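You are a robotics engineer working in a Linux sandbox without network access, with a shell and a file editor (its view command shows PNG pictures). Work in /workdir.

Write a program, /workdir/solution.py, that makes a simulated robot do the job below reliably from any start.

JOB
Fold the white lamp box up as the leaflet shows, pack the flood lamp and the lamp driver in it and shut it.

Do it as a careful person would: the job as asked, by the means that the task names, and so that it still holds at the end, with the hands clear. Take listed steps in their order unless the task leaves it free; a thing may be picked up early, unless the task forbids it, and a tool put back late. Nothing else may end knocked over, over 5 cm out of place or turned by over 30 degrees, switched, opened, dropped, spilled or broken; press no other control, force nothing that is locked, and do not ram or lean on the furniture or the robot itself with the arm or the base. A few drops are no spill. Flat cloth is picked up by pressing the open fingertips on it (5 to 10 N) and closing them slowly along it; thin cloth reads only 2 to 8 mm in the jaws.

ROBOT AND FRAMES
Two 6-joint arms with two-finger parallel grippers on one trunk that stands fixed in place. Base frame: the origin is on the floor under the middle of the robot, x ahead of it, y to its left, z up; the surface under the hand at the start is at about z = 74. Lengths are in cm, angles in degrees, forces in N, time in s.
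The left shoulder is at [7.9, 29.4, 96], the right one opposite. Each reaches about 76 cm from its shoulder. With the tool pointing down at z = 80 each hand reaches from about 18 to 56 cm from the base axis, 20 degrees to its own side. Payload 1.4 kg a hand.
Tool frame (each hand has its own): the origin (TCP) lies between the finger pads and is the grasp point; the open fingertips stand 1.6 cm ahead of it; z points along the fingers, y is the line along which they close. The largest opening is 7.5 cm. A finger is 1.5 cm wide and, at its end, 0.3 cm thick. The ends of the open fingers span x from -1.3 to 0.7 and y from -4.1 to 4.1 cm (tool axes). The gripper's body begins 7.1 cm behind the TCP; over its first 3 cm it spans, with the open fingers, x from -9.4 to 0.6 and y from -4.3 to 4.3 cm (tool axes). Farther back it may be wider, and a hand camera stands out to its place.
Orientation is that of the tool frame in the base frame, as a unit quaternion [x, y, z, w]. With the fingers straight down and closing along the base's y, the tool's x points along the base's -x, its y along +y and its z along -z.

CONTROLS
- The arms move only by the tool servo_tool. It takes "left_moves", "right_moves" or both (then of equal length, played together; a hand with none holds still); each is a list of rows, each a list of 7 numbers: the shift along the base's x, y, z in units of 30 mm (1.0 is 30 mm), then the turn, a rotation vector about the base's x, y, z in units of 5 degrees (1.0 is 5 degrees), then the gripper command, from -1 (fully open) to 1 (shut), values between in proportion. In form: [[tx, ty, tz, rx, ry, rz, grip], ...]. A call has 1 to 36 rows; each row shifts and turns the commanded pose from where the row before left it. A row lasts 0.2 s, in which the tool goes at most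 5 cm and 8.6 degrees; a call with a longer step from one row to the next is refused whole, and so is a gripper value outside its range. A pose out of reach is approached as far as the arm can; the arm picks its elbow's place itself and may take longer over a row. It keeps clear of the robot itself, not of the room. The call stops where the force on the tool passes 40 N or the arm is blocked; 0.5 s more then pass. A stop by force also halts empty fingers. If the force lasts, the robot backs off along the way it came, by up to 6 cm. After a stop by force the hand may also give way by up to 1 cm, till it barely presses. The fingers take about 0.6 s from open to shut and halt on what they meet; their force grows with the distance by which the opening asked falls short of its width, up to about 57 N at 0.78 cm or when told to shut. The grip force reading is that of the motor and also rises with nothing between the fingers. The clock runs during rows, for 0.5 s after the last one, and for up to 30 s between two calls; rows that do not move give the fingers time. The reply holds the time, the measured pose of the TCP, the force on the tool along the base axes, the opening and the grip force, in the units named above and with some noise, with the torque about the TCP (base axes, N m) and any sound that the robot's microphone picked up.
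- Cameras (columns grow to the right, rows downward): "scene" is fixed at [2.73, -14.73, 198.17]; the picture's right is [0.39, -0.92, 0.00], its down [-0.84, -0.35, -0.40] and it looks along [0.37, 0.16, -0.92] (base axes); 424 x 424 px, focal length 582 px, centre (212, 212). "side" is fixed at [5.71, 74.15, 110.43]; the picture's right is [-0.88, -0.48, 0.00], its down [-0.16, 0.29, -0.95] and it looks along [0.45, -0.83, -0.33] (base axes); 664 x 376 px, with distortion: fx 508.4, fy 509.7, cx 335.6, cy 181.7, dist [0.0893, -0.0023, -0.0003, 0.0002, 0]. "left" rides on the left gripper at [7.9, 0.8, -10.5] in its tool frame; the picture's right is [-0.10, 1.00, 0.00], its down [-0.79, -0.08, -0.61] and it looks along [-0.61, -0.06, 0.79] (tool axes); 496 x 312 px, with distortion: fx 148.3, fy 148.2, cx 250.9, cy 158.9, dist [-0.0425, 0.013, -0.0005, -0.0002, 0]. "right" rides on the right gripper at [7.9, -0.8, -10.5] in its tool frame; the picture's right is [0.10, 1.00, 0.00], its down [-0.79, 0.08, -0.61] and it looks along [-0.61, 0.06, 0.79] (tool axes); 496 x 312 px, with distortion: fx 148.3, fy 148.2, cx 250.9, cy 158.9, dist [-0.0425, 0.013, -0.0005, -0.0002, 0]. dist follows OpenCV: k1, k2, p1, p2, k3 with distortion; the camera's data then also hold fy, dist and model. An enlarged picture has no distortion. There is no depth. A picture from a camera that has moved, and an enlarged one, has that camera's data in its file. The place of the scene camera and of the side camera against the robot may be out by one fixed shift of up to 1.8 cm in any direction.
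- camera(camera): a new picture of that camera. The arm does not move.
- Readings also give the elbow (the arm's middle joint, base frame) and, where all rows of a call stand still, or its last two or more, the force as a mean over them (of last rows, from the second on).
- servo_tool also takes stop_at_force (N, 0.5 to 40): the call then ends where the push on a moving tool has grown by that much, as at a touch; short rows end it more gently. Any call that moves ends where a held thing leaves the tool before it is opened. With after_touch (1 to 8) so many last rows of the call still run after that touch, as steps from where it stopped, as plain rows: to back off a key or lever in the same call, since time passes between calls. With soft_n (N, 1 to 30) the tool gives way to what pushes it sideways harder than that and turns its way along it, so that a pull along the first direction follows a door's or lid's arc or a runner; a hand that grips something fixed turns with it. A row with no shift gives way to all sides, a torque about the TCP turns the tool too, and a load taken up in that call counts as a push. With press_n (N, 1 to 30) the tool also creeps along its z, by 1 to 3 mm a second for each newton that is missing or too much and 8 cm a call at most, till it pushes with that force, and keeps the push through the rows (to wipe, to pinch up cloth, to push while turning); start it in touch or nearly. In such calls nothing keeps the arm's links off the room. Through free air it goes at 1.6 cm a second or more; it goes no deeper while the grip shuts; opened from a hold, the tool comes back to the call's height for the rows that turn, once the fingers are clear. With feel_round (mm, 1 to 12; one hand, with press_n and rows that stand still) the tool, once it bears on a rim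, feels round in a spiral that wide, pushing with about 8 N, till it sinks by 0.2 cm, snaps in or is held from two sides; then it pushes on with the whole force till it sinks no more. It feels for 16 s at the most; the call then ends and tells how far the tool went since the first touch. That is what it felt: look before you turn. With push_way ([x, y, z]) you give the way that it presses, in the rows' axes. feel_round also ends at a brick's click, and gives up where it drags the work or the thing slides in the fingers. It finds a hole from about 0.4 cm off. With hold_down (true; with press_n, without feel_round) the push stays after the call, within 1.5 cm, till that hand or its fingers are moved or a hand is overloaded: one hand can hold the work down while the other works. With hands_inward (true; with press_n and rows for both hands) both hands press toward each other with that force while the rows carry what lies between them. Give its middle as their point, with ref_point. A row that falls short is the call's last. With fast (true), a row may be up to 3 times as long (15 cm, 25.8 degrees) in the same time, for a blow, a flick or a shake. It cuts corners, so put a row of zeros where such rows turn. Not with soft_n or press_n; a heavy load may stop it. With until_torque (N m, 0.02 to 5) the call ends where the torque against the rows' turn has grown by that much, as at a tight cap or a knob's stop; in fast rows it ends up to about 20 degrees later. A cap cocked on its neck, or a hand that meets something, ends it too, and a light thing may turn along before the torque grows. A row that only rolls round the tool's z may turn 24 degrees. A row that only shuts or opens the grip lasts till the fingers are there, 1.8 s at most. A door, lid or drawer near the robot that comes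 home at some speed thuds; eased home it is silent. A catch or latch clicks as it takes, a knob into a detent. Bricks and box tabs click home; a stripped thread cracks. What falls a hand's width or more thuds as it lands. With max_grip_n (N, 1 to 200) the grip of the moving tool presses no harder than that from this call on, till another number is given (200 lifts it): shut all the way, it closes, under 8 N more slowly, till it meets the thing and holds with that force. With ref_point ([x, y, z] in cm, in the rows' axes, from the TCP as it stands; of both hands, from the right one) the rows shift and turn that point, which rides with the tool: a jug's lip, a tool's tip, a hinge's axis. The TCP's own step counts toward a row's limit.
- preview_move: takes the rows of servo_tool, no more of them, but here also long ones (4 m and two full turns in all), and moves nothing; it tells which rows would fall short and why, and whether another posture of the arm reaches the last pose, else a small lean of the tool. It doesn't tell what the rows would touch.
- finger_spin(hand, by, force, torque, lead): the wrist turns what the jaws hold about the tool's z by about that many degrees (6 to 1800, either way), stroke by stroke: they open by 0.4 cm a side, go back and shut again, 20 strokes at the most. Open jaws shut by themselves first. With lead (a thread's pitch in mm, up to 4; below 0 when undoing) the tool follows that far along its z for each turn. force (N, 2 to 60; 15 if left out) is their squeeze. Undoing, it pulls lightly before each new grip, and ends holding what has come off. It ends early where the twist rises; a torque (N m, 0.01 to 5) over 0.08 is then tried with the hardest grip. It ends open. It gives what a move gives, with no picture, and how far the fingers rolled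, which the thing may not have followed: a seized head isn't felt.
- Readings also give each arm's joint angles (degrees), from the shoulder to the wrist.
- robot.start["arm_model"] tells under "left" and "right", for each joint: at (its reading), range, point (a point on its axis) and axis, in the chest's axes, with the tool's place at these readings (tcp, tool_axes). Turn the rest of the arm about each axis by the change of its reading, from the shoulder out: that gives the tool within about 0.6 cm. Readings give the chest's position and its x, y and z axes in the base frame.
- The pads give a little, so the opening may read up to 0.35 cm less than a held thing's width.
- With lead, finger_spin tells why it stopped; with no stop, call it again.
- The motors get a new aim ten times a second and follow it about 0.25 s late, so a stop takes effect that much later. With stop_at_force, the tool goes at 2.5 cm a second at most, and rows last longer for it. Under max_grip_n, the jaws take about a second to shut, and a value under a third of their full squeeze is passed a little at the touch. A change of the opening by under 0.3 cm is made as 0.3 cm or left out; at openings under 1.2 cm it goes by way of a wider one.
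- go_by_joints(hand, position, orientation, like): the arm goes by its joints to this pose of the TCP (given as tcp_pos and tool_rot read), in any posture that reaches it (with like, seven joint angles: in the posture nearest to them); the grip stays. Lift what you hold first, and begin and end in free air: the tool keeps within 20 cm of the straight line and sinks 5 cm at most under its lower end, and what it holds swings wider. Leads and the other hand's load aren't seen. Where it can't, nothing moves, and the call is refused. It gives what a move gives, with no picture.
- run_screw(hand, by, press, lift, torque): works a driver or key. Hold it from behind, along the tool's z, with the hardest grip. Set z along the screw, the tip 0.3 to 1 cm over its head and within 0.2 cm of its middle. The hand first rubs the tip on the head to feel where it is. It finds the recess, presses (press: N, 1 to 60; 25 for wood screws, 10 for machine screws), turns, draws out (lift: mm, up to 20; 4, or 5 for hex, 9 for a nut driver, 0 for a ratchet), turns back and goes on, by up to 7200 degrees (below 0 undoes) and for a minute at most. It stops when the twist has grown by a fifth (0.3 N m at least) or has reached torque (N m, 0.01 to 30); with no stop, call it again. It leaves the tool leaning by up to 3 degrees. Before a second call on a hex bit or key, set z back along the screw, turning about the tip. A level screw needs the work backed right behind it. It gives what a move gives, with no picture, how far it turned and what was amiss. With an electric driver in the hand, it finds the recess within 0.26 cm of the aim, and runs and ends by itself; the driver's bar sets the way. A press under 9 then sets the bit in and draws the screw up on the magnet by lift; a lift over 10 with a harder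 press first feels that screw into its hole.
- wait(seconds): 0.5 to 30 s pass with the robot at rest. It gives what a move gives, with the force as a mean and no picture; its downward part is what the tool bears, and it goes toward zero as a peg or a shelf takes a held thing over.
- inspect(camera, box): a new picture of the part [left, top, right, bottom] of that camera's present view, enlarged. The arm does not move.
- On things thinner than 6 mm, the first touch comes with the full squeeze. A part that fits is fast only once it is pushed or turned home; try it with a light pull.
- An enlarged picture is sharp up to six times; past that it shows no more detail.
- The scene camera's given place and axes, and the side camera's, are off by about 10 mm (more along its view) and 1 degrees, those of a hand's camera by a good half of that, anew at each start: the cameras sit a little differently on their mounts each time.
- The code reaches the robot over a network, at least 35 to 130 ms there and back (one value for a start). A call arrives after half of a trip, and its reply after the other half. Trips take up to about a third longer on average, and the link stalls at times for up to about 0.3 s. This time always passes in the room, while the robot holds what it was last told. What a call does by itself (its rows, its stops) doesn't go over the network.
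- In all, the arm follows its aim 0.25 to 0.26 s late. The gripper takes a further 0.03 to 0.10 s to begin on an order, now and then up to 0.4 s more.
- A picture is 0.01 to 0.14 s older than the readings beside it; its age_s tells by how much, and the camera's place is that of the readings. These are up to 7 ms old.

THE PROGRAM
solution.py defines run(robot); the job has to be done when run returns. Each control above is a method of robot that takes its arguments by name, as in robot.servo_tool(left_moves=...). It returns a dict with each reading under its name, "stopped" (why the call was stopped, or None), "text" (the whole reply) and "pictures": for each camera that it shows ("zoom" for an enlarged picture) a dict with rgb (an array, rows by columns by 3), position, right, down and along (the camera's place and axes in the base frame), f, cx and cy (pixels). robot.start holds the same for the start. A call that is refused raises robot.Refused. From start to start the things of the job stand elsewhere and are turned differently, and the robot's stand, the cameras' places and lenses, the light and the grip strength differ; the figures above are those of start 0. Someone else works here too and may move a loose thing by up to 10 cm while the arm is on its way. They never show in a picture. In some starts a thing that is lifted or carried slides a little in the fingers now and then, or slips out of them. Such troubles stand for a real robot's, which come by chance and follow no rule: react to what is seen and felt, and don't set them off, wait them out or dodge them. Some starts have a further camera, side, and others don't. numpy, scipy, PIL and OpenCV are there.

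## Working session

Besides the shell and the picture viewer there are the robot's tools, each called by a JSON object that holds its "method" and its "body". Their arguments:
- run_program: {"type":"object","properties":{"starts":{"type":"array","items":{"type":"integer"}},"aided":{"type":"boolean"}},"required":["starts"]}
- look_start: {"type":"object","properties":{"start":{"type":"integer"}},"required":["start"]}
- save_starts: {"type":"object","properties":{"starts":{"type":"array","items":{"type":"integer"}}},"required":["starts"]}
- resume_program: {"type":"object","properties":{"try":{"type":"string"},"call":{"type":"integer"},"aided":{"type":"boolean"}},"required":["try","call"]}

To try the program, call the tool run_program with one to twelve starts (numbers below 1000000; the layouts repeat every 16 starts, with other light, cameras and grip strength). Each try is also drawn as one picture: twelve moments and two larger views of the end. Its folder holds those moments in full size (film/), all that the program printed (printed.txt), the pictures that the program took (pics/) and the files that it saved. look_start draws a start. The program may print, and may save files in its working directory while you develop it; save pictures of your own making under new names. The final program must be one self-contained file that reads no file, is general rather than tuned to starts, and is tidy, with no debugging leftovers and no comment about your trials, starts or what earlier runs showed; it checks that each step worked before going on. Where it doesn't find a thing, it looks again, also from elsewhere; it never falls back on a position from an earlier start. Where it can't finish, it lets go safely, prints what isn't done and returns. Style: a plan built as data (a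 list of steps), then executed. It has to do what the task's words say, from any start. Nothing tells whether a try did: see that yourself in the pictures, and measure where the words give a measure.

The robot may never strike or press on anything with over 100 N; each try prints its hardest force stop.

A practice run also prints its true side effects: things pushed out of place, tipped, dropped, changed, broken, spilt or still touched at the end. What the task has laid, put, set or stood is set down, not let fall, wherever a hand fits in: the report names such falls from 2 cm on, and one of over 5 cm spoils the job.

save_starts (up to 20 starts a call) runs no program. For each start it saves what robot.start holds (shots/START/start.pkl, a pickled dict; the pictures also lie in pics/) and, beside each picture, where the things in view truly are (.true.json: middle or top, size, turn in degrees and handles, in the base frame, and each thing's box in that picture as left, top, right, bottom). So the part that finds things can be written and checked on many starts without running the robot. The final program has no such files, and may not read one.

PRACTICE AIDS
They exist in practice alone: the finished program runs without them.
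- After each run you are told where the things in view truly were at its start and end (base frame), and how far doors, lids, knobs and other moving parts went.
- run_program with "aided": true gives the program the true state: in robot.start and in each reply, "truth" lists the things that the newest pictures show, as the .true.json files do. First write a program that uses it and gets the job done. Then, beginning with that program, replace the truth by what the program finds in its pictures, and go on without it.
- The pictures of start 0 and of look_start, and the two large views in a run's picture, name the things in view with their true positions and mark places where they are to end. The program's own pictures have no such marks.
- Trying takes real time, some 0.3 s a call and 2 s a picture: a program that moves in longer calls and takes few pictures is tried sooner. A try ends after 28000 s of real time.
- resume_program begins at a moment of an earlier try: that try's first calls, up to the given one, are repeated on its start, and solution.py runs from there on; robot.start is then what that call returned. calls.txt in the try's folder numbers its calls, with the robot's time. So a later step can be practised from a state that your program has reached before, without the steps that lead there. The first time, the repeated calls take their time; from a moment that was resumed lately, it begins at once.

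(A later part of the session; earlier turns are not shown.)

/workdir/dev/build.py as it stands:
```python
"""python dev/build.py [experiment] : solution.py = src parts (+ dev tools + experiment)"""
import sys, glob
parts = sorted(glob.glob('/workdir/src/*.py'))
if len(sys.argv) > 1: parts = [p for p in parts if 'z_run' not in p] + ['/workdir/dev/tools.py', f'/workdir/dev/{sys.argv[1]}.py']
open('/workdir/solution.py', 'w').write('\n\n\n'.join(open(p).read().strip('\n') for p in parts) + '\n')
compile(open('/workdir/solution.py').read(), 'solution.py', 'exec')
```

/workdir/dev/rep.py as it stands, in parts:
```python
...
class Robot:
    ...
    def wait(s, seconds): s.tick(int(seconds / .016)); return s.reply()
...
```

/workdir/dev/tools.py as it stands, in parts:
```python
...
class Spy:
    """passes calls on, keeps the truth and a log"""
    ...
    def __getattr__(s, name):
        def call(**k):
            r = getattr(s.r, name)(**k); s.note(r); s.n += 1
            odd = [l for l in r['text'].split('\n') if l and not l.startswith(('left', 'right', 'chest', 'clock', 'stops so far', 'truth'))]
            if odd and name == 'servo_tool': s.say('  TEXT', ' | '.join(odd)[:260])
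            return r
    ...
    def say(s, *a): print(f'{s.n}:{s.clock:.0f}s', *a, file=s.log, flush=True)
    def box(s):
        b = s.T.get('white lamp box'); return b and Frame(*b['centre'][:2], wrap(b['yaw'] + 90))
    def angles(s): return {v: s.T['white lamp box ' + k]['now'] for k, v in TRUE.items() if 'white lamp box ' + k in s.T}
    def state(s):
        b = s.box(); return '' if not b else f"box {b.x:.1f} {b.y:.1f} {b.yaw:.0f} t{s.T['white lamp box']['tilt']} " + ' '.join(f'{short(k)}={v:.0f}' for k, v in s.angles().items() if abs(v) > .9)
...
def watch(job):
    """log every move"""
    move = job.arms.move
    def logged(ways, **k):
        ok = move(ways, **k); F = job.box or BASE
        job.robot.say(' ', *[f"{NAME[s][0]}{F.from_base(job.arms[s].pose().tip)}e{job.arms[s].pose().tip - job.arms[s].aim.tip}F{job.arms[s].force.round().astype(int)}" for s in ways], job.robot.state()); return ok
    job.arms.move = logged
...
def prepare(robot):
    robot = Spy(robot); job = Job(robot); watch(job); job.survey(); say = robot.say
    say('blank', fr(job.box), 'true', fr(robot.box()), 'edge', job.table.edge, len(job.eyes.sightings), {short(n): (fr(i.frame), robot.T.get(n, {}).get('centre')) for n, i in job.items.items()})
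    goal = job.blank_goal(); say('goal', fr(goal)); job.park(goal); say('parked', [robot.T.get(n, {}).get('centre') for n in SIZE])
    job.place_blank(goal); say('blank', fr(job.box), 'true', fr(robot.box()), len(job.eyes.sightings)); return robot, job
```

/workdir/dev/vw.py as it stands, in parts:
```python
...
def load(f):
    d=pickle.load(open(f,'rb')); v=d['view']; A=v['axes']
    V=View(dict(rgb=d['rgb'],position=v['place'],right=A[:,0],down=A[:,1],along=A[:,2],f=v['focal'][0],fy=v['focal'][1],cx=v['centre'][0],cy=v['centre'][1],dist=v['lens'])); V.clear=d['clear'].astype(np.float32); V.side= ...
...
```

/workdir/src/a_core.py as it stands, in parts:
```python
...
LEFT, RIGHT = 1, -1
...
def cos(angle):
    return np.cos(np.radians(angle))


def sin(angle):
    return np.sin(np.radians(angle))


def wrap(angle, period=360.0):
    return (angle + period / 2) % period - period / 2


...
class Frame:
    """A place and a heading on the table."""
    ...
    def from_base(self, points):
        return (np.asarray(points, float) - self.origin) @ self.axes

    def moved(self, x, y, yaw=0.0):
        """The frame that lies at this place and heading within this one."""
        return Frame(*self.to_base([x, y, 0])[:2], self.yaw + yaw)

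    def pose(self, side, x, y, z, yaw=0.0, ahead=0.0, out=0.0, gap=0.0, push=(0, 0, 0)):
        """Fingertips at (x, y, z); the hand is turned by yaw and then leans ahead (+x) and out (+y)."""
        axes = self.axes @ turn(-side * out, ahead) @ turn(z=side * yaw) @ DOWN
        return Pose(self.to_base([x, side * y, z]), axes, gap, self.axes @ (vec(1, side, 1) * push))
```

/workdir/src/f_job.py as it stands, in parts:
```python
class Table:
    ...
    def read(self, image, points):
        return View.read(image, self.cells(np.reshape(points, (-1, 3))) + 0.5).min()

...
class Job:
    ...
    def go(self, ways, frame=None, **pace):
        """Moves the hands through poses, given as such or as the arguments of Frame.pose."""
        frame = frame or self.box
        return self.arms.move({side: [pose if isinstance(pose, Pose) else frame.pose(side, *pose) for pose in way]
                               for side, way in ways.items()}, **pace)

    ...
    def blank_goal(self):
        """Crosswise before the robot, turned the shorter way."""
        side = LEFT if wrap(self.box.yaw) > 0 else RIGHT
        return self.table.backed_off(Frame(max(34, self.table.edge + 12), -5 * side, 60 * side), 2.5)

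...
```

{"method": "run_program", "body": {"starts": [9,0], "aided": true}}

```text
start 9: the program ran to its end; ended at 125 s after 66 calls; force stops 0; side effects: sales box is still touched; picture: runs/019_start9/film.png
truly, at the start (base frame, cm): white lamp box middle [35.3, -16.3, 74.1], turned -21.0 degrees; flood lamp middle [30.5, 33.3, 75.2], turned 168.0 degrees; white lamp box inside top [35.4, -15.9, 74.2], turned -21.0 degrees; lamp driver middle [45.9, -33.2, 74.9], turned 118.0 degrees; white lamp box right front ear middle [42.2, -27.6, 74.1], turned to -0.0 degrees (shut 90.0, open 0.0); white lamp box front wall middle [32.3, -23.9, 74.1], turned to 0.0 degrees (shut 90.0, open 0.0); white lamp box right outer wall middle [46.2, -20.6, 74.1], turned to -0.0 degrees (shut 90.0, open 0.0); white lamp box right wall top middle [49.3, -21.8, 74.1], turned to -0.0 degrees (shut 90.0, open 0.0); white lamp box right inner wall middle [52.3, -23.0, 74.1], turned to -0.0 degrees (shut 90.0, open 0.0); white lamp box right back ear middle [48.1, -12.7, 74.1], turned to 0.0 degrees (shut 90.0, open 0.0); white lamp box left lid wing middle [31.9, 2.6, 74.1], turned to 0.0 degrees (shut 90.0, open 0.0); white lamp box back wall middle [38.3, -8.6, 74.1], turned to -0.0 degrees (shut 90.0, open 0.0); white lamp box left front ear middle [22.5, -19.9, 74.1], turned to -0.0 degrees (shut 90.0, open 0.0); white lamp box left back ear middle [28.4, -4.9, 74.1], turned to 0.0 degrees (shut 90.0, open 0.0); white lamp box left outer wall middle [24.4, -12.0, 74.1], turned to -0.0 degrees (shut 90.0, open 0.0); white lamp box lid middle [41.2, -1.1, 74.1], turned to -0.0 degrees (shut 90.0, open 0.0)
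truly, at the end (base frame, cm): white lamp box middle [34.3, -6.7, 74.1], turned -30.0 degrees; flood lamp middle [30.5, 33.3, 75.2], turned 168.0 degrees; white lamp box inside top [34.5, -6.3, 74.2], turned -30.0 degrees; lamp driver middle [39.3, -42.2, 74.9], turned 121.0 degrees; white lamp box lid middle [42.6, 7.4, 74.1], turned to -0.0 degrees (shut 90.0, open 0.0); white lamp box back wall middle [38.5, 0.4, 74.1], turned to 0.0 degrees (shut 90.0, open 0.0); white lamp box front wall middle [30.3, -13.5, 75.3], turned to 23.5 degrees (shut 90.0, open 0.0); white lamp box tuck flap middle [46.3, 13.8, 75.5], turned to 29.1 degrees (shut 90.0, open 0.0); white lamp box left lid wing middle [33.9, 12.5, 74.1], turned to 0.1 degrees (shut 90.0, open 0.0); white lamp box right lid wing middle [51.3, 2.3, 74.1], turned to 0.2 degrees (shut 90.0, open 0.0); white lamp box right outer wall middle [44.4, -12.6, 74.1], turned to 0.0 degrees (shut 90.0, open 0.0); white lamp box left outer wall middle [24.2, -0.8, 74.1], turned to 0.0 degrees (shut 90.0, open 0.0); white lamp box left back ear middle [29.3, 5.6, 74.1], turned to 0.1 degrees (shut 90.0, open 0.0); white lamp box right back ear middle [47.5, -5.1, 74.1], turned to 0.1 degrees (shut 90.0, open 0.0); white lamp box right front ear middle [39.5, -18.8, 75.3], turned to 0.1 degrees (shut 90.0, open 0.0); white lamp box left front ear middle [21.3, -8.1, 75.3], turned to 0.1 degrees (shut 90.0, open 0.0)
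truly, parts that move: white lamp box right front ear turns from 90 (shut) to 0 (open) degrees: -0 at the start, -0 to 0.1 on the way, 0.1 at the end; white lamp box front wall turns from 90 (shut) to 0 (open) degrees: 0 at the start, 0 to 69.1 on the way, 23.5 at the end; white lamp box right outer wall turns from 90 (shut) to 0 (open) degrees: -0 at the start, -0 to -0 on the way, 0 at the end; white lamp box right wall top turns from 90 (shut) to 0 (open) degrees: -0 at the start, -0 to -0 on the way, 0 at the end; white lamp box right inner wall turns from 90 (shut) to 0 (open) degrees: -0 at the start, -0 to -0 on the way, 0 at the end; white lamp box right back ear turns from 90 (shut) to 0 (open) degrees: 0 at the start, 0 to 0.1 on the way, 0.1 at the end; white lamp box left lid wing turns from 90 (shut) to 0 (open) degrees: 0 at the start, 0 to 0.1 on the way, 0.1 at the end; white lamp box back wall turns from 90 (shut) to 0 (open) degrees: -0 at the start, -0 to -0 on the way, 0 at the end

start 0: the program ran to its end; ended at 122 s after 66 calls; force stops 0; side effects: sales box is still touched; picture: runs/019_start0/film.png
truly, at the start (base frame, cm): white lamp box middle [44.1, 5.0, 74.1], turned -27.0 degrees; flood lamp middle [42.2, 34.8, 75.2], turned 115.0 degrees; white lamp box inside top [44.3, 5.4, 74.2], turned -27.0 degrees; lamp driver middle [49.5, -24.1, 74.9], turned 42.0 degrees; white lamp box left back ear middle [38.3, 16.9, 74.1], turned to 0.0 degrees (shut 90.0, open 0.0); white lamp box left lid wing middle [42.5, 24.2, 74.1], turned to 0.0 degrees (shut 90.0, open 0.0); white lamp box left inner wall middle [27.8, 13.2, 74.1], turned to -0.0 degrees (shut 90.0, open 0.0); white lamp box left wall top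 middle [30.7, 11.8, 74.1], turned to -0.0 degrees (shut 90.0, open 0.0); white lamp box left outer wall middle [33.7, 10.3, 74.1], turned to -0.0 degrees (shut 90.0, open 0.0); white lamp box front wall middle [40.4, -2.3, 74.1], turned to 0.0 degrees (shut 90.0, open 0.0); white lamp box left front ear middle [31.1, 2.6, 74.1], turned to -0.0 degrees (shut 90.0, open 0.0); white lamp box back wall middle [47.8, 12.4, 74.1], turned to -0.0 degrees (shut 90.0, open 0.0); white lamp box lid middle [51.4, 19.6, 74.1], turned to -0.0 degrees (shut 90.0, open 0.0); white lamp box right front ear middle [50.0, -6.9, 74.1], turned to -0.0 degrees (shut 90.0, open 0.0); white lamp box tuck flap middle [54.9, 26.5, 74.1], turned to -0.0 degrees (shut 90.0, open 0.0); white lamp box right outer wall middle [54.6, -0.2, 74.1], turned to -0.0 degrees (shut 90.0, open 0.0)
truly, at the end (base frame, cm): white lamp box middle [35.7, -4.9, 74.1], turned -30.0 degrees; flood lamp middle [42.2, 34.8, 75.2], turned 115.0 degrees; white lamp box inside top [35.9, -4.6, 74.2], turned -30.0 degrees; lamp driver middle [40.0, -32.9, 74.9], turned 0.0 degrees; white lamp box lid middle [43.7, 9.2, 74.1], turned to -0.1 degrees (shut 90.0, open 0.0); white lamp box front wall middle [32.3, -11.0, 76.6], turned to 53.3 degrees (shut 90.0, open 0.0); white lamp box back wall middle [39.8, 2.2, 74.1], turned to 0.0 degrees (shut 90.0, open 0.0); white lamp box tuck flap middle [47.4, 15.6, 75.6], turned to 31.3 degrees (shut 90.0, open 0.0); white lamp box left lid wing middle [35.0, 14.3, 74.1], turned to 0.0 degrees (shut 90.0, open 0.0); white lamp box right lid wing middle [52.5, 4.3, 74.1], turned to 0.2 degrees (shut 90.0, open 0.0); white lamp box right outer wall middle [45.9, -10.7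, 74.1], turned to 0.0 degrees (shut 90.0, open 0.0); white lamp box left outer wall middle [25.5, 0.8, 74.1], turned to 0.0 degrees (shut 90.0, open 0.0); white lamp box right front ear middle [41.5, -16.1, 76.5], turned to 0.1 degrees (shut 90.0, open 0.0); white lamp box left front ear middle [23.1, -5.7, 76.5], turned to 0.2 degrees (shut 90.0, open 0.0); white lamp box left back ear middle [30.5, 7.3, 74.1], turned to 0.1 degrees (shut 90.0, open 0.0); white lamp box right back ear middle [48.9, -3.2, 74.1], turned to 0.1 degrees (shut 90.0, open 0.0)
truly, parts that move: white lamp box left back ear turns from 90 (shut) to 0 (open) degrees: 0 at the start, 0 to 0.1 on the way, 0.1 at the end; white lamp box left lid wing turns from 90 (shut) to 0 (open) degrees: 0 at the start, 0 to 0 on the way, 0 at the end; white lamp box left inner wall turns from 90 (shut) to 0 (open) degrees: -0 at the start, -0 to -0 on the way, 0 at the end; white lamp box left wall top turns from 90 (shut) to 0 (open) degrees: -0 at the start, -0 to -0 on the way, -0 at the end; white lamp box left outer wall turns from 90 (shut) to 0 (open) degrees: -0 at the start, -0 to -0 on the way, 0 at the end; white lamp box front wall turns from 90 (shut) to 0 (open) degrees: 0 at the start, -0.1 to 125.1 on the way, 53.3 at the end; white lamp box left front ear turns from 90 (shut) to 0 (open) degrees: -0 at the start, -0 to 0.2 on the way, 0.2 at the end; white lamp box back wall turns from 90 (shut) to 0 (open) degrees: -0 at the start, -0 to -0 on the way, 0 at the end
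```

```bash
cd /workdir; for s in 9 0; do echo == $s; grep -E 'FLICK|TUCK|REST|AT |HELD|LATER|UNDER|BACK|TEXT' runs/019_start$s/log.txt | sed 's/box [-0-9. ]*t/t/' | cut -c1-90 | paste -sd'|' ; done; grep -B3 FLICK runs/019_start9/log.txt | cut -c1-150; grep -A6 TUCK runs/019_start0/log.txt | cut -c1-150
```

```text
== 9
33:50s FLICK t0 front=4|36:57s FLICK t0 front=69|37:59s REST t0 front=32|38:60s AT 75 t0 front=32|39:62s REST t0 front=23|40:64s AT 90 t0 front=24|41:66s REST t0 front=23|42:67s AT 105 t0 front=24|43:68s REST t0 front=24|44:70s AT 105 t0 front=24|45:76s HELD t0 front=24|46:77s REST t0 front=24|47:79s AT 120 t0 front=24|48:80s REST t0 front=24|49:82s AT 135 t0 front=24|50:83s REST t0 front=24|51:94s LATER t0 front=24|52:97s BACKAT t0 front=24|53:100s REST t0 front=24|59:115s TUCK t0 front=24 lid=1 tuck=57|60:117s UNDER t0 front=24 tuck=29|61:118s BACK t0 front=24 tuck=29|62:120s BACK t0 front=24 tuck=29|63:121s BACK t0 front=24 tuck=29|64:122s BACK t0 front=24 tuck=29|65:123s BACK t0 front=24 tuck=29|66:124s BACK t0 front=24 tuck=29
== 0
33:48s FLICK t0 front=5|36:55s FLICK t0 front=73|37:57s REST t0 front=34|38:59s AT 75 t0 front=68|39:60s REST t0 front=36|40:62s AT 90 t0 front=80|41:64s REST t0 front=41|42:65s AT 105 t0 front=92|43:66s REST t0 front=48|44:68s AT 105 t0 front=90|45:74s HELD t0 front=89|46:75s REST t0 front=49|47:76s AT 120 t0 front=111|48:78s REST t0 front=55|49:80s AT 135 t0 front=125|50:81s REST t0 front=64|51:92s LATER t0 front=65|52:95s BACKAT t0 front=53|53:98s REST t0 front=53|59:112s TUCK t0 front=53 tuck=67|60:114s UNDER t0 front=53 tuck=31|61:115s BACK t0 front=53 tuck=31|62:117s BACK t0 front=53 tuck=31|63:119s BACK t0 front=53 tuck=31|64:120s BACK t0 front=53 tuck=31|65:121s BACK t0 front=53 tuck=31|66:122s BACK t0 front=53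 tuck=31
31:45s   r[-12.9  -2.3   1. ]e[-0.3 -0.2 -0. ]F[ 1 -1  1] box 34.3 -6.7 60 t0 
32:48s   r[-11.4  -2.7  -0.2]e[ 0.3  0.1 -0.2]F[-5 -8  5] box 34.3 -6.7 60 t0 
33:50s   r[-5.3 -3.8  5.3]e[2.7 2.1 0.1]F[ 0 -1  0] box 34.3 -6.7 60 t0 front=4
33:50s FLICK box 34.3 -6.7 60 t0 front=4
34:52s   r[-13.   -2.3   0.9]e[-0.4 -0.2 -0.1]F[0 0 1] box 34.3 -6.7 60 t0 front=4
35:55s   r[-11.5  -2.6  -0.2]e[ 0.1  0.  -0.2]F[-5 -8  5] box 34.3 -6.7 60 t0 front=4
36:57s   r[-7.6 -2.6  5.2]e[ 0.6  0.7 -0. ]F[-3 -1  1] box 34.3 -6.7 60 t0 front=69
36:57s FLICK box 34.3 -6.7 60 t0 front=69
59:112s TUCK box 35.7 -4.9 60 t0 front=53 tuck=67
60:114s   l[27.7  0.2  5.5]e[0. 0. 0.]F[-4  0  0] box 35.7 -4.9 60 t0 front=53 tuck=31
60:114s UNDER box 35.7 -4.9 60 t0 front=53 tuck=31
61:115s   l[26.8  0.7  5.1]e[0. 0. 0.]F[0 0 1] box 35.7 -4.9 60 t0 front=53 tuck=31
61:115s BACK box 35.7 -4.9 60 t0 front=53 tuck=31
62:117s   l[14.7  0.2 10.3]e[-0.3 -0.1 -1.2]F[4 0 1] box 35.7 -4.9 60 t0 front=53 tuck=31
62:117s BACK box 35.7 -4.9 60 t0 front=53 tuck=31
```

View /workdir/runs/019_start0/film.png

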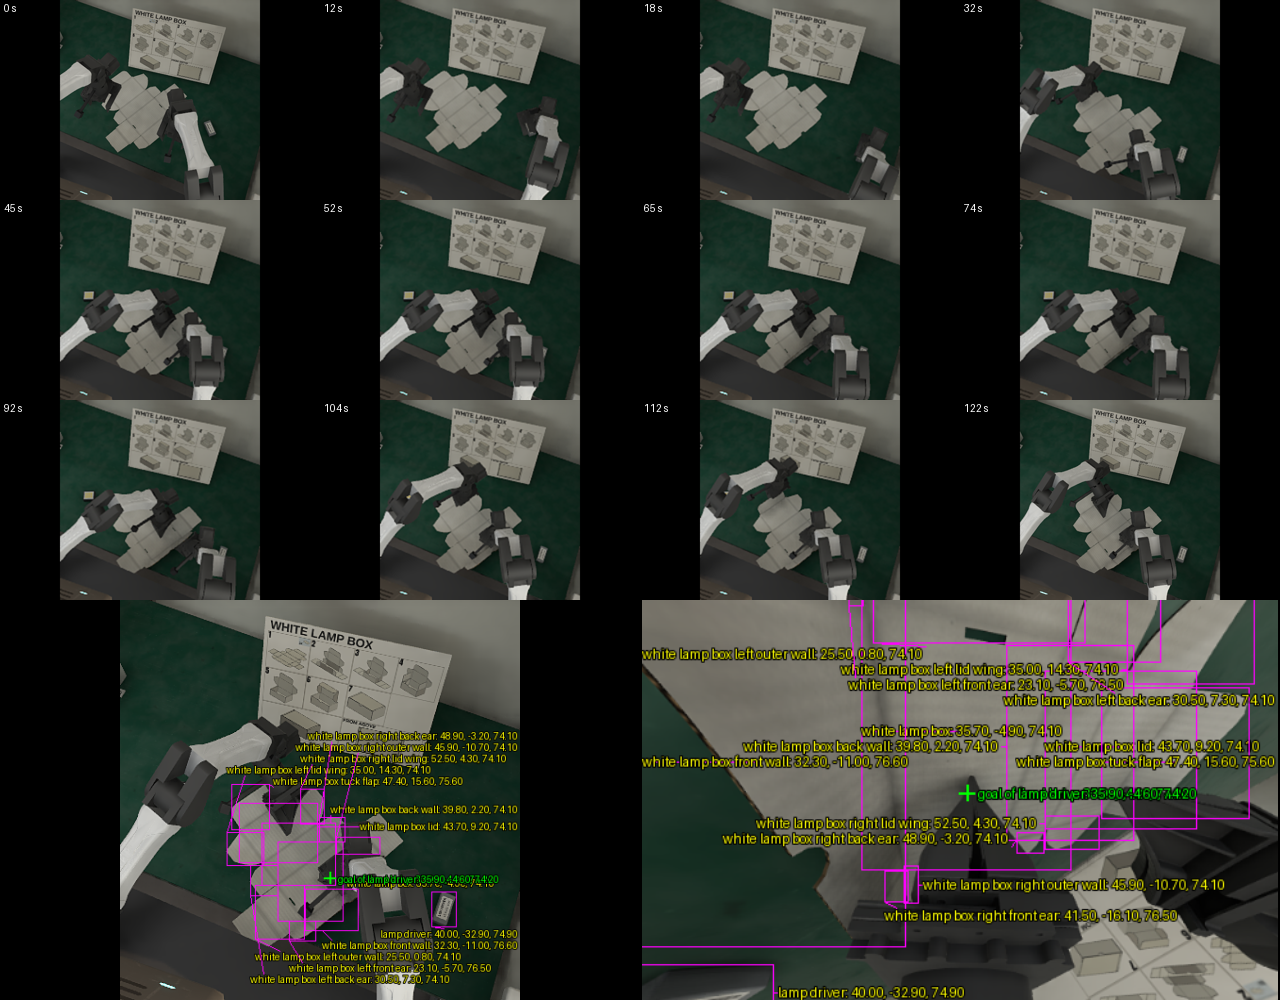

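```bash
cd /workdir; sed -n '/^3[3-9]:/p;/^4[0-9]:/p;/^5[0-3]:/p' runs/019_start0/log.txt | grep 'F\[' | sed 's/box [-0-9. ]*t/t/' | cut -c1-120; sed -n '/^3[7-9]:/p' runs/019_start9/log.txt | grep 'F\[' | cut -c1-120; grep -i -v '^$' runs/019_start0/printed.txt | head -5; sed -n 60,62p runs/019_start0/calls.txt
```

```text
33:48s   r[-5.4 -3.5  5.2]e[2.4 2.2 0.1]F[-2  0 -1] t0 front=5
34:49s   r[-12.9  -2.4   1.1]e[-0.2 -0.3  0.1]F[-1  1  1] t0 front=5
35:52s   r[-11.3  -2.7  -0.3]e[ 0.3  0.1 -0.3]F[-6 -8  4] t0 front=5
36:55s   r[-7.1 -2.9  5.2]e[1.  1.  0.1]F[-2 -2  1] t0 front=73
37:57s   r[-9.7 -1.9  1.2]e[-0.7 -0.  -0.4]F[0 0 2] t0 front=34
38:59s   r[-6.9 -2.7  3.9]e[ 0.  -0.3 -0.3]F[ 0 -1 -2] t0 front=68
39:60s   r[-9.4 -2.   2. ]e[-0.6 -0.2 -0.5]F[ 0 -1  0] t0 front=36
40:62s   r[-6.  -2.3  4.3]e[-0.4 -0.4 -0.2]F[-2 -2  0] t0 front=80
41:64s   r[-9.2 -1.9  2.4]e[-0.8 -0.3 -0.6]F[-1 -1  1] t0 front=41
42:65s   r[-5.1 -2.3  4.2]e[-0.5 -0.7 -0.3]F[-2 -1  1] t0 front=92
43:66s   r[-8.7 -2.   2.8]e[-0.7 -0.3 -0.5]F[ 0 -1  1] t0 front=48
44:68s   r[-5.2 -2.3  4. ]e[-0.6 -0.7 -0.4]F[-2 -1  0] t0 front=90
46:75s   r[-8.8 -2.1  2.9]e[-0.7 -0.4 -0.5]F[-2  0  1] t0 front=49
47:76s   r[-3.6 -2.6  3.9]e[-0.1 -0.5 -0.2]F[-2 -2  0] t0 front=111
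48:78s   r[-8.4 -2.1  3.2]e[-0.7 -0.5 -0.6]F[0 0 2] t0 front=55
49:80s   r[-2.6 -2.6  3.5]e[-0.2 -0.4  0. ]F[-1 -1  2] t0 front=125
50:81s   r[-7.5 -2.3  3.7]e[-0.3 -0.2 -0.3]F[1 1 0] t0 front=64
52:95s   r[-8.2 -2.4  4.4]e[-0.1  0.2 -0.2]F[1 1 0] t0 front=53
53:98s   r[-18.3  -2.3   8.9]e[-0.3 -0.2 -0.1]F[2 0 0] t0 front=53
37:59s   r[-13.9  -2.2   4.7]e[0. 0. 0.]F[0 0 0] box 34.3 -6.7 60 t0 front=32
38:60s   r[-13.6  -2.4   4.9]e[0. 0. 0.]F[0 0 0] box 34.3 -6.7 60 t0 front=32
39:62s   r[-9.4 -1.7  2.1]e[-1.  -0.1 -0.4]F[ 0 -1  0] box 34.3 -6.7 60 t0 front=23
60 114.5 s servo_tool
61 115.3 s servo_tool
62 117.3 s servo_tool
```

```bash
cd /workdir
python - <<'E'
s=open('src/f_job.py').read()
s=s.replace("Frame(max(34, self.table.edge + 12), -5 * side, 60 * side)","Frame(max(34, self.table.edge + 12), -4 * side, 88 * side)")
open('src/f_job.py','w').write(s)
s=open('dev/tools.py').read()
s=s.replace("""odd = [l for l in r['text'].split('\\n') if l and not l.startswith(('left', 'right', 'chest', 'clock', 'stops so far', 'truth'))]""",
"""odd = [l for l in r['text'].split('\\n') if l and not l.startswith(('left_', 'right_', 'chest', 'clock', 'stops so far', 'truth'))]""")
s=s.replace("if odd and name == 'servo_tool': s.say('  TEXT', ' | '.join(odd)[:260])","if name in ('servo_tool', 'wait') and (odd or r['stopped']): s.say('  TEXT', (' | '.join(odd) or r['stopped'])[:230])")
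s+='''
class _P(pickle.Pickler):
    def persistent_id(s, o):
        if isinstance(o, Spy): return 'robot'
        if isinstance(o, type) and globals().get(o.__name__) is o and o.__module__ == __name__: return o.__name__
        if isinstance(o, View) or type(o).__name__ == 'function' and o.__name__ == 'logged': return 'none'
def checkpoint(job, tag=''):
    with open(f'cp_{job.robot.n}.pkl', 'wb') as f:
        reading, job.arms.reading = job.arms.reading, None; _P(f).dump((job, job.robot.n, job.robot.T)); job.arms.reading = reading
    job.robot.say('CP', tag, job.robot.state())
def restore(robot, path):
    robot = Spy(robot)
    class U(pickle.Unpickler):
        def persistent_load(s, k): return robot if k == 'robot' else None if k == 'none' else globals()[k]
    job, robot.n, T = U(open('/workdir/runs/' + path + '.pkl', 'rb')).load(); robot.T = {**T, **robot.T}; vars(job.arms).pop('move', None); watch(job); return robot, job
'''
s=s.replace("len(job.eyes.sightings)); return robot, job","len(job.eyes.sightings)); checkpoint(job, 'placed'); return robot, job")
open('dev/tools.py','w').write(s)
E
cat > dev/e15.py <<'E'
def hold(job, W, side, x, y, F=15, out=22):
    P = lambda z, f=0: W.pose(side, x, y, z, 0, 0, out, 0, (0, 0, -f))
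    job.go({side: [P(9), P(1)], -side: [W.pose(-side, x, 17, 9)]}); job.go({side: [P(.15), P(.15, F)]}, step=.45)
def flick(job, W, side, x, edge, radius, angles, push=10, lean=-5):
    def P(y, z, py=0, pz=0, out=lean): return W.pose(side, x, y, z, 0, 0, out, 0, (0, -py, -pz))
    e = edge + .3
    job.go({side: [P(e + 1, 5), P(e + 1, 1)]}); job.go({side: [P(e + 1, 0), P(e + 1, 0, 0, 5), P(e, 0, push, 5)]}, step=.45)
    z = W.from_base(job.arms[side].pose().tip)[2]
    job.go({side: [P(e, z, push, N) for N in (3.5, 2, .5, -1)] + [P(e + radius * (cos(a) - 1), z + radius * sin(a), np.interp(a, (40, 70), (push, 3))) for a in angles]}, step=2)
def run(robot):
    robot, job = prepare(robot); say = robot.say
    s = LEFT if wrap(job.box.yaw) > 0 else RIGHT; W = job.box.moved(0, 0, -90 * s); f = -s
    hold(job, W, s, 1, 2.4, out=32)
    for k in range(3):
        flick(job, W, f, 2.5, 11.27, 6.2, (10, 20, 30, 45, 60)); say('FLICK', robot.state())
        if robot.angles()['front'] > 20: break
    def at(a, r=4.2, out=25, d=.35, F=0): return (2.5, 5.1 + r * cos(a) + d * sin(a), r * sin(a) - d * cos(a), 0, 0, out, 0, (0, -F * sin(a), F * cos(a)))
    def arc(a, b, **k): return [at(c, out=np.interp(c, (30, 90), (50, 25)), **k) for c in np.linspace(a, b, int(abs(a - b) / 15) + 2)]
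    def away(): job.go({f: [(2.5, 13, 4, 0, 0, 30)]}, W); say('REST', robot.state())
    def back(a):
        job.go({f: [(2.5, 13, 8.5, 0, 0, 10), (2.5, 2, 8.5, 0, 0, 10)] + [at(c, 4.8, 10, -.35) for c in np.linspace(125, a, 6)]}, W, step=2); say('BACKAT', a, robot.state())
        job.go({f: [at(c, 4.8, 10, -.35) for c in np.linspace(a, 125, 4)] + [(2.5, 2, 8.5, 0, 0, 10), (2.5, 14, 8.5, 0, 0, 10)]}, W); say('REST', robot.state())
    job.go({f: [(2.5, 14, 5, 0, 0, 45), at(25, out=50)]}, W); say('REST', robot.state()); checkpoint(job)
    job.go({f: arc(25, 150, F=3)}, W, step=2); say('AT', robot.state())
    job.go({f: arc(150, 60)}, W, step=2); away()
    job.go({f: arc(60, 150, F=3)}, W, step=2); job.go({f: arc(150, 177, F=6)}, W, step=.6); say('AT', robot.state())
    job.go({f: arc(170, 70)}, W, step=2); away(); checkpoint(job)
    job.robot.wait(seconds=20); say('LATER', robot.state())
    for a, b in ((70, 90), (30, 100)):
        back(a); job.go({f: [(2.5, 14, 5, 0, 0, 45)] + arc(a - 10, b, F=2)}, W, step=2); say('AT', b, robot.state())
        job.go({f: arc(b, 45)}, W, step=2); away()
E
python dev/build.py e15
```

```text
(no output)
```

{"method": "run_program", "body": {"starts": [0,12], "aided": true}}

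```text
start 0: the program ran to its end; ended at 123 s after 61 calls; force stops 0; side effects: sales box is still touched; picture: runs/020_start0/film.png
truly, at the start (base frame, cm): white lamp box middle [44.1, 5.0, 74.1], turned -27.0 degrees; flood lamp middle [42.2, 34.8, 75.2], turned 115.0 degrees; white lamp box inside top [44.3, 5.4, 74.2], turned -27.0 degrees; lamp driver middle [49.5, -24.1, 74.9], turned 42.0 degrees; white lamp box left back ear middle [38.3, 16.9, 74.1], turned to 0.0 degrees (shut 90.0, open 0.0); white lamp box left lid wing middle [42.5, 24.2, 74.1], turned to 0.0 degrees (shut 90.0, open 0.0); white lamp box left inner wall middle [27.8, 13.2, 74.1], turned to -0.0 degrees (shut 90.0, open 0.0); white lamp box left wall top middle [30.7, 11.8, 74.1], turned to -0.0 degrees (shut 90.0, open 0.0); white lamp box left outer wall middle [33.7, 10.3, 74.1], turned to -0.0 degrees (shut 90.0, open 0.0); white lamp box front wall middle [40.4, -2.3, 74.1], turned to 0.0 degrees (shut 90.0, open 0.0); white lamp box left front ear middle [31.1, 2.6, 74.1], turned to -0.0 degrees (shut 90.0, open 0.0); white lamp box back wall middle [47.8, 12.4, 74.1], turned to -0.0 degrees (shut 90.0, open 0.0); white lamp box lid middle [51.4, 19.6, 74.1], turned to -0.0 degrees (shut 90.0, open 0.0); white lamp box right front ear middle [50.0, -6.9, 74.1], turned to -0.0 degrees (shut 90.0, open 0.0); white lamp box tuck flap middle [54.9, 26.5, 74.1], turned to -0.0 degrees (shut 90.0, open 0.0); white lamp box right outer wall middle [54.6, -0.2, 74.1], turned to -0.0 degrees (shut 90.0, open 0.0)
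truly, at the end (base frame, cm): white lamp box middle [35.8, -3.5, 74.1], turned -3.0 degrees; flood lamp middle [39.1, 35.0, 75.2], turned 179.0 degrees; white lamp box inside top [35.9, -3.1, 74.2], turned -3.0 degrees; lamp driver middle [40.1, -32.9, 74.9], turned 0.0 degrees; white lamp box back wall middle [36.2, 4.7, 74.1], turned to 0.0 degrees (shut 90.0, open 0.0); white lamp box front wall middle [35.6, -9.0, 77.1], turned to 81.9 degrees (shut 90.0, open 0.0); white lamp box right back ear middle [46.8, 4.1, 74.1], turned to 0.1 degrees (shut 90.0, open 0.0); white lamp box right front ear middle [46.1, -9.9, 76.9], turned to -10.7 degrees (shut 90.0, open 0.0); white lamp box right outer wall middle [47.5, -4.0, 74.1], turned to 0.1 degrees (shut 90.0, open 0.0); white lamp box left back ear middle [25.6, 5.0, 74.1], turned to 0.1 degrees (shut 90.0, open 0.0); white lamp box lid middle [36.6, 12.8, 74.1], turned to -0.0 degrees (shut 90.0, open 0.0); white lamp box left outer wall middle [24.2, -3.0, 74.1], turned to 0.1 degrees (shut 90.0, open 0.0); white lamp box right wall top middle [50.9, -4.2, 74.1], turned to 0.0 degrees (shut 90.0, open 0.0); white lamp box left front ear middle [25.1, -9.0, 76.9], turned to -10.7 degrees (shut 90.0, open 0.0); white lamp box right lid wing middle [46.6, 12.4, 74.1], turned to 0.0 degrees (shut 90.0, open 0.0); white lamp box left wall top middle [20.8, -2.8, 74.1], turned to -0.1 degrees (shut 90.0, open 0.0)
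truly, parts that move: white lamp box left back ear turns from 90 (shut) to 0 (open) degrees: 0 at the start, 0 to 0.1 on the way, 0.1 at the end; white lamp box left lid wing turns from 90 (shut) to 0 (open) degrees: 0 at the start, 0 to 0 on the way, 0 at the end; white lamp box left inner wall turns from 90 (shut) to 0 (open) degrees: -0 at the start, -0 to -0 on the way, -0 at the end; white lamp box left wall top turns from 90 (shut) to 0 (open) degrees: -0 at the start, -0.1 to -0 on the way, -0.1 at the end; white lamp box left outer wall turns from 90 (shut) to 0 (open) degrees: -0 at the start, -0 to 0.1 on the way, 0.1 at the end; white lamp box front wall turns from 90 (shut) to 0 (open) degrees: 0 at the start, -0.1 to 151.8 on the way, 81.9 at the end; white lamp box left front ear turns from 90 (shut) to 0 (open) degrees: -0 at the start, -28.2 to 0.1 on the way, -10.7 at the end; white lamp box back wall turns from 90 (shut) to 0 (open) degrees: -0 at the start, -0 to -0 on the way, 0 at the end

start 12: the program ran to its end; ended at 159 s after 77 calls; force stops 2, the hardest at 40 N; side effects: sales box is still touched; picture: runs/020_start12/film.png
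truly, at the start (base frame, cm): white lamp box middle [27.2, -3.7, 74.1], turned -135.0 degrees; flood lamp middle [20.9, 25.4, 75.2], turned -16.0 degrees; white lamp box inside top [27.5, -4.0, 74.2], turned -135.0 degrees; lamp driver middle [24.5, -43.1, 74.9], turned 148.0 degrees; white lamp box right lid wing middle [31.8, -22.3, 74.1], turned to 0.0 degrees (shut 90.0, open 0.0); white lamp box front wall middle [21.4, 2.0, 74.1], turned to 0.0 degrees (shut 90.0, open 0.0); white lamp box left front ear middle [28.9, 9.5, 74.1], turned to -0.0 degrees (shut 90.0, open 0.0); white lamp box lid middle [38.8, -15.1, 74.1], turned to -0.0 degrees (shut 90.0, open 0.0); white lamp box left outer wall middle [35.4, 4.6, 74.1], turned to -0.0 degrees (shut 90.0, open 0.0); white lamp box right back ear middle [25.5, -16.9, 74.1], turned to 0.0 degrees (shut 90.0, open 0.0); white lamp box tuck flap middle [44.3, -20.6, 74.1], turned to -0.0 degrees (shut 90.0, open 0.0); white lamp box left wall top middle [37.8, 7.0, 74.1], turned to -0.0 degrees (shut 90.0, open 0.0); white lamp box back wall middle [33.1, -9.5, 74.1], turned to -0.0 degrees (shut 90.0, open 0.0); white lamp box left back ear middle [40.4, -1.8, 74.1], turned to 0.0 degrees (shut 90.0, open 0.0); white lamp box left inner wall middle [40.1, 9.3, 74.1], turned to -0.0 degrees (shut 90.0, open 0.0); white lamp box right front ear middle [14.1, -5.6, 74.1], turned to -0.0 degrees (shut 90.0, open 0.0)
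truly, at the end (base frame, cm): white lamp box middle [33.7, 5.1, 74.1], turned -169.0 degrees; flood lamp middle [20.9, 25.4, 75.2], turned -16.0 degrees; white lamp box inside top [33.8, 4.7, 74.2], turned -169.0 degrees; lamp driver middle [24.5, -43.1, 74.9], turned 148.0 degrees; white lamp box back wall middle [35.2, -3.0, 74.1], turned to 0.0 degrees (shut 90.0, open 0.0); white lamp box front wall middle [32.7, 10.6, 77.1], turned to 81.4 degrees (shut 90.0, open 0.0); white lamp box left back ear middle [45.6, -0.8, 74.1], turned to 0.3 degrees (shut 90.0, open 0.0); white lamp box left front ear middle [42.9, 13.0, 76.9], turned to -14.0 degrees (shut 90.0, open 0.0); white lamp box left outer wall middle [45.2, 7.3, 74.1], turned to 0.1 degrees (shut 90.0, open 0.0); white lamp box right back ear middle [24.8, -4.8, 74.1], turned to 0.6 degrees (shut 90.0, open 0.0); white lamp box lid middle [36.8, -10.9, 74.1], turned to 0.0 degrees (shut 90.0, open 0.0); white lamp box right outer wall middle [22.2, 2.9, 74.1], turned to 0.1 degrees (shut 90.0, open 0.0); white lamp box left wall top middle [48.5, 7.9, 74.1], turned to -0.0 degrees (shut 90.0, open 0.0); white lamp box right front ear middle [22.3, 9.1, 76.9], turned to -13.9 degrees (shut 90.0, open 0.0); white lamp box left lid wing middle [46.7, -9.1, 74.1], turned to 0.4 degrees (shut 90.0, open 0.0); white lamp box right wall top middle [19.0, 2.3, 74.1], turned to 0.0 degrees (shut 90.0, open 0.0)
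truly, parts that move: white lamp box right lid wing turns from 90 (shut) to 0 (open) degrees: 0 at the start, 0 to 0.2 on the way, 0.2 at the end; white lamp box front wall turns from 90 (shut) to 0 (open) degrees: 0 at the start, -0.1 to 151.7 on the way, 81.4 at the end; white lamp box left front ear turns from 90 (shut) to 0 (open) degrees: -0 at the start, -27.9 to 1.4 on the way, -14 at the end; white lamp box lid turns from 90 (shut) to 0 (open) degrees: -0 at the start, -0 to 0.1 on the way, 0 at the end; white lamp box left outer wall turns from 90 (shut) to 0 (open) degrees: -0 at the start, -0 to 0.1 on the way, 0.1 at the end; white lamp box right back ear turns from 90 (shut) to 0 (open) degrees: 0 at the start, 0 to 0.8 on the way, 0.6 at the end; white lamp box tuck flap turns from 90 (shut) to 0 (open) degrees: -0 at the start, -0.1 to 0.2 on the way, -0.1 at the end; white lamp box left wall top turns from 90 (shut) to 0 (open) degrees: -0 at the start, -0.1 to -0 on the way, -0 at the end
```

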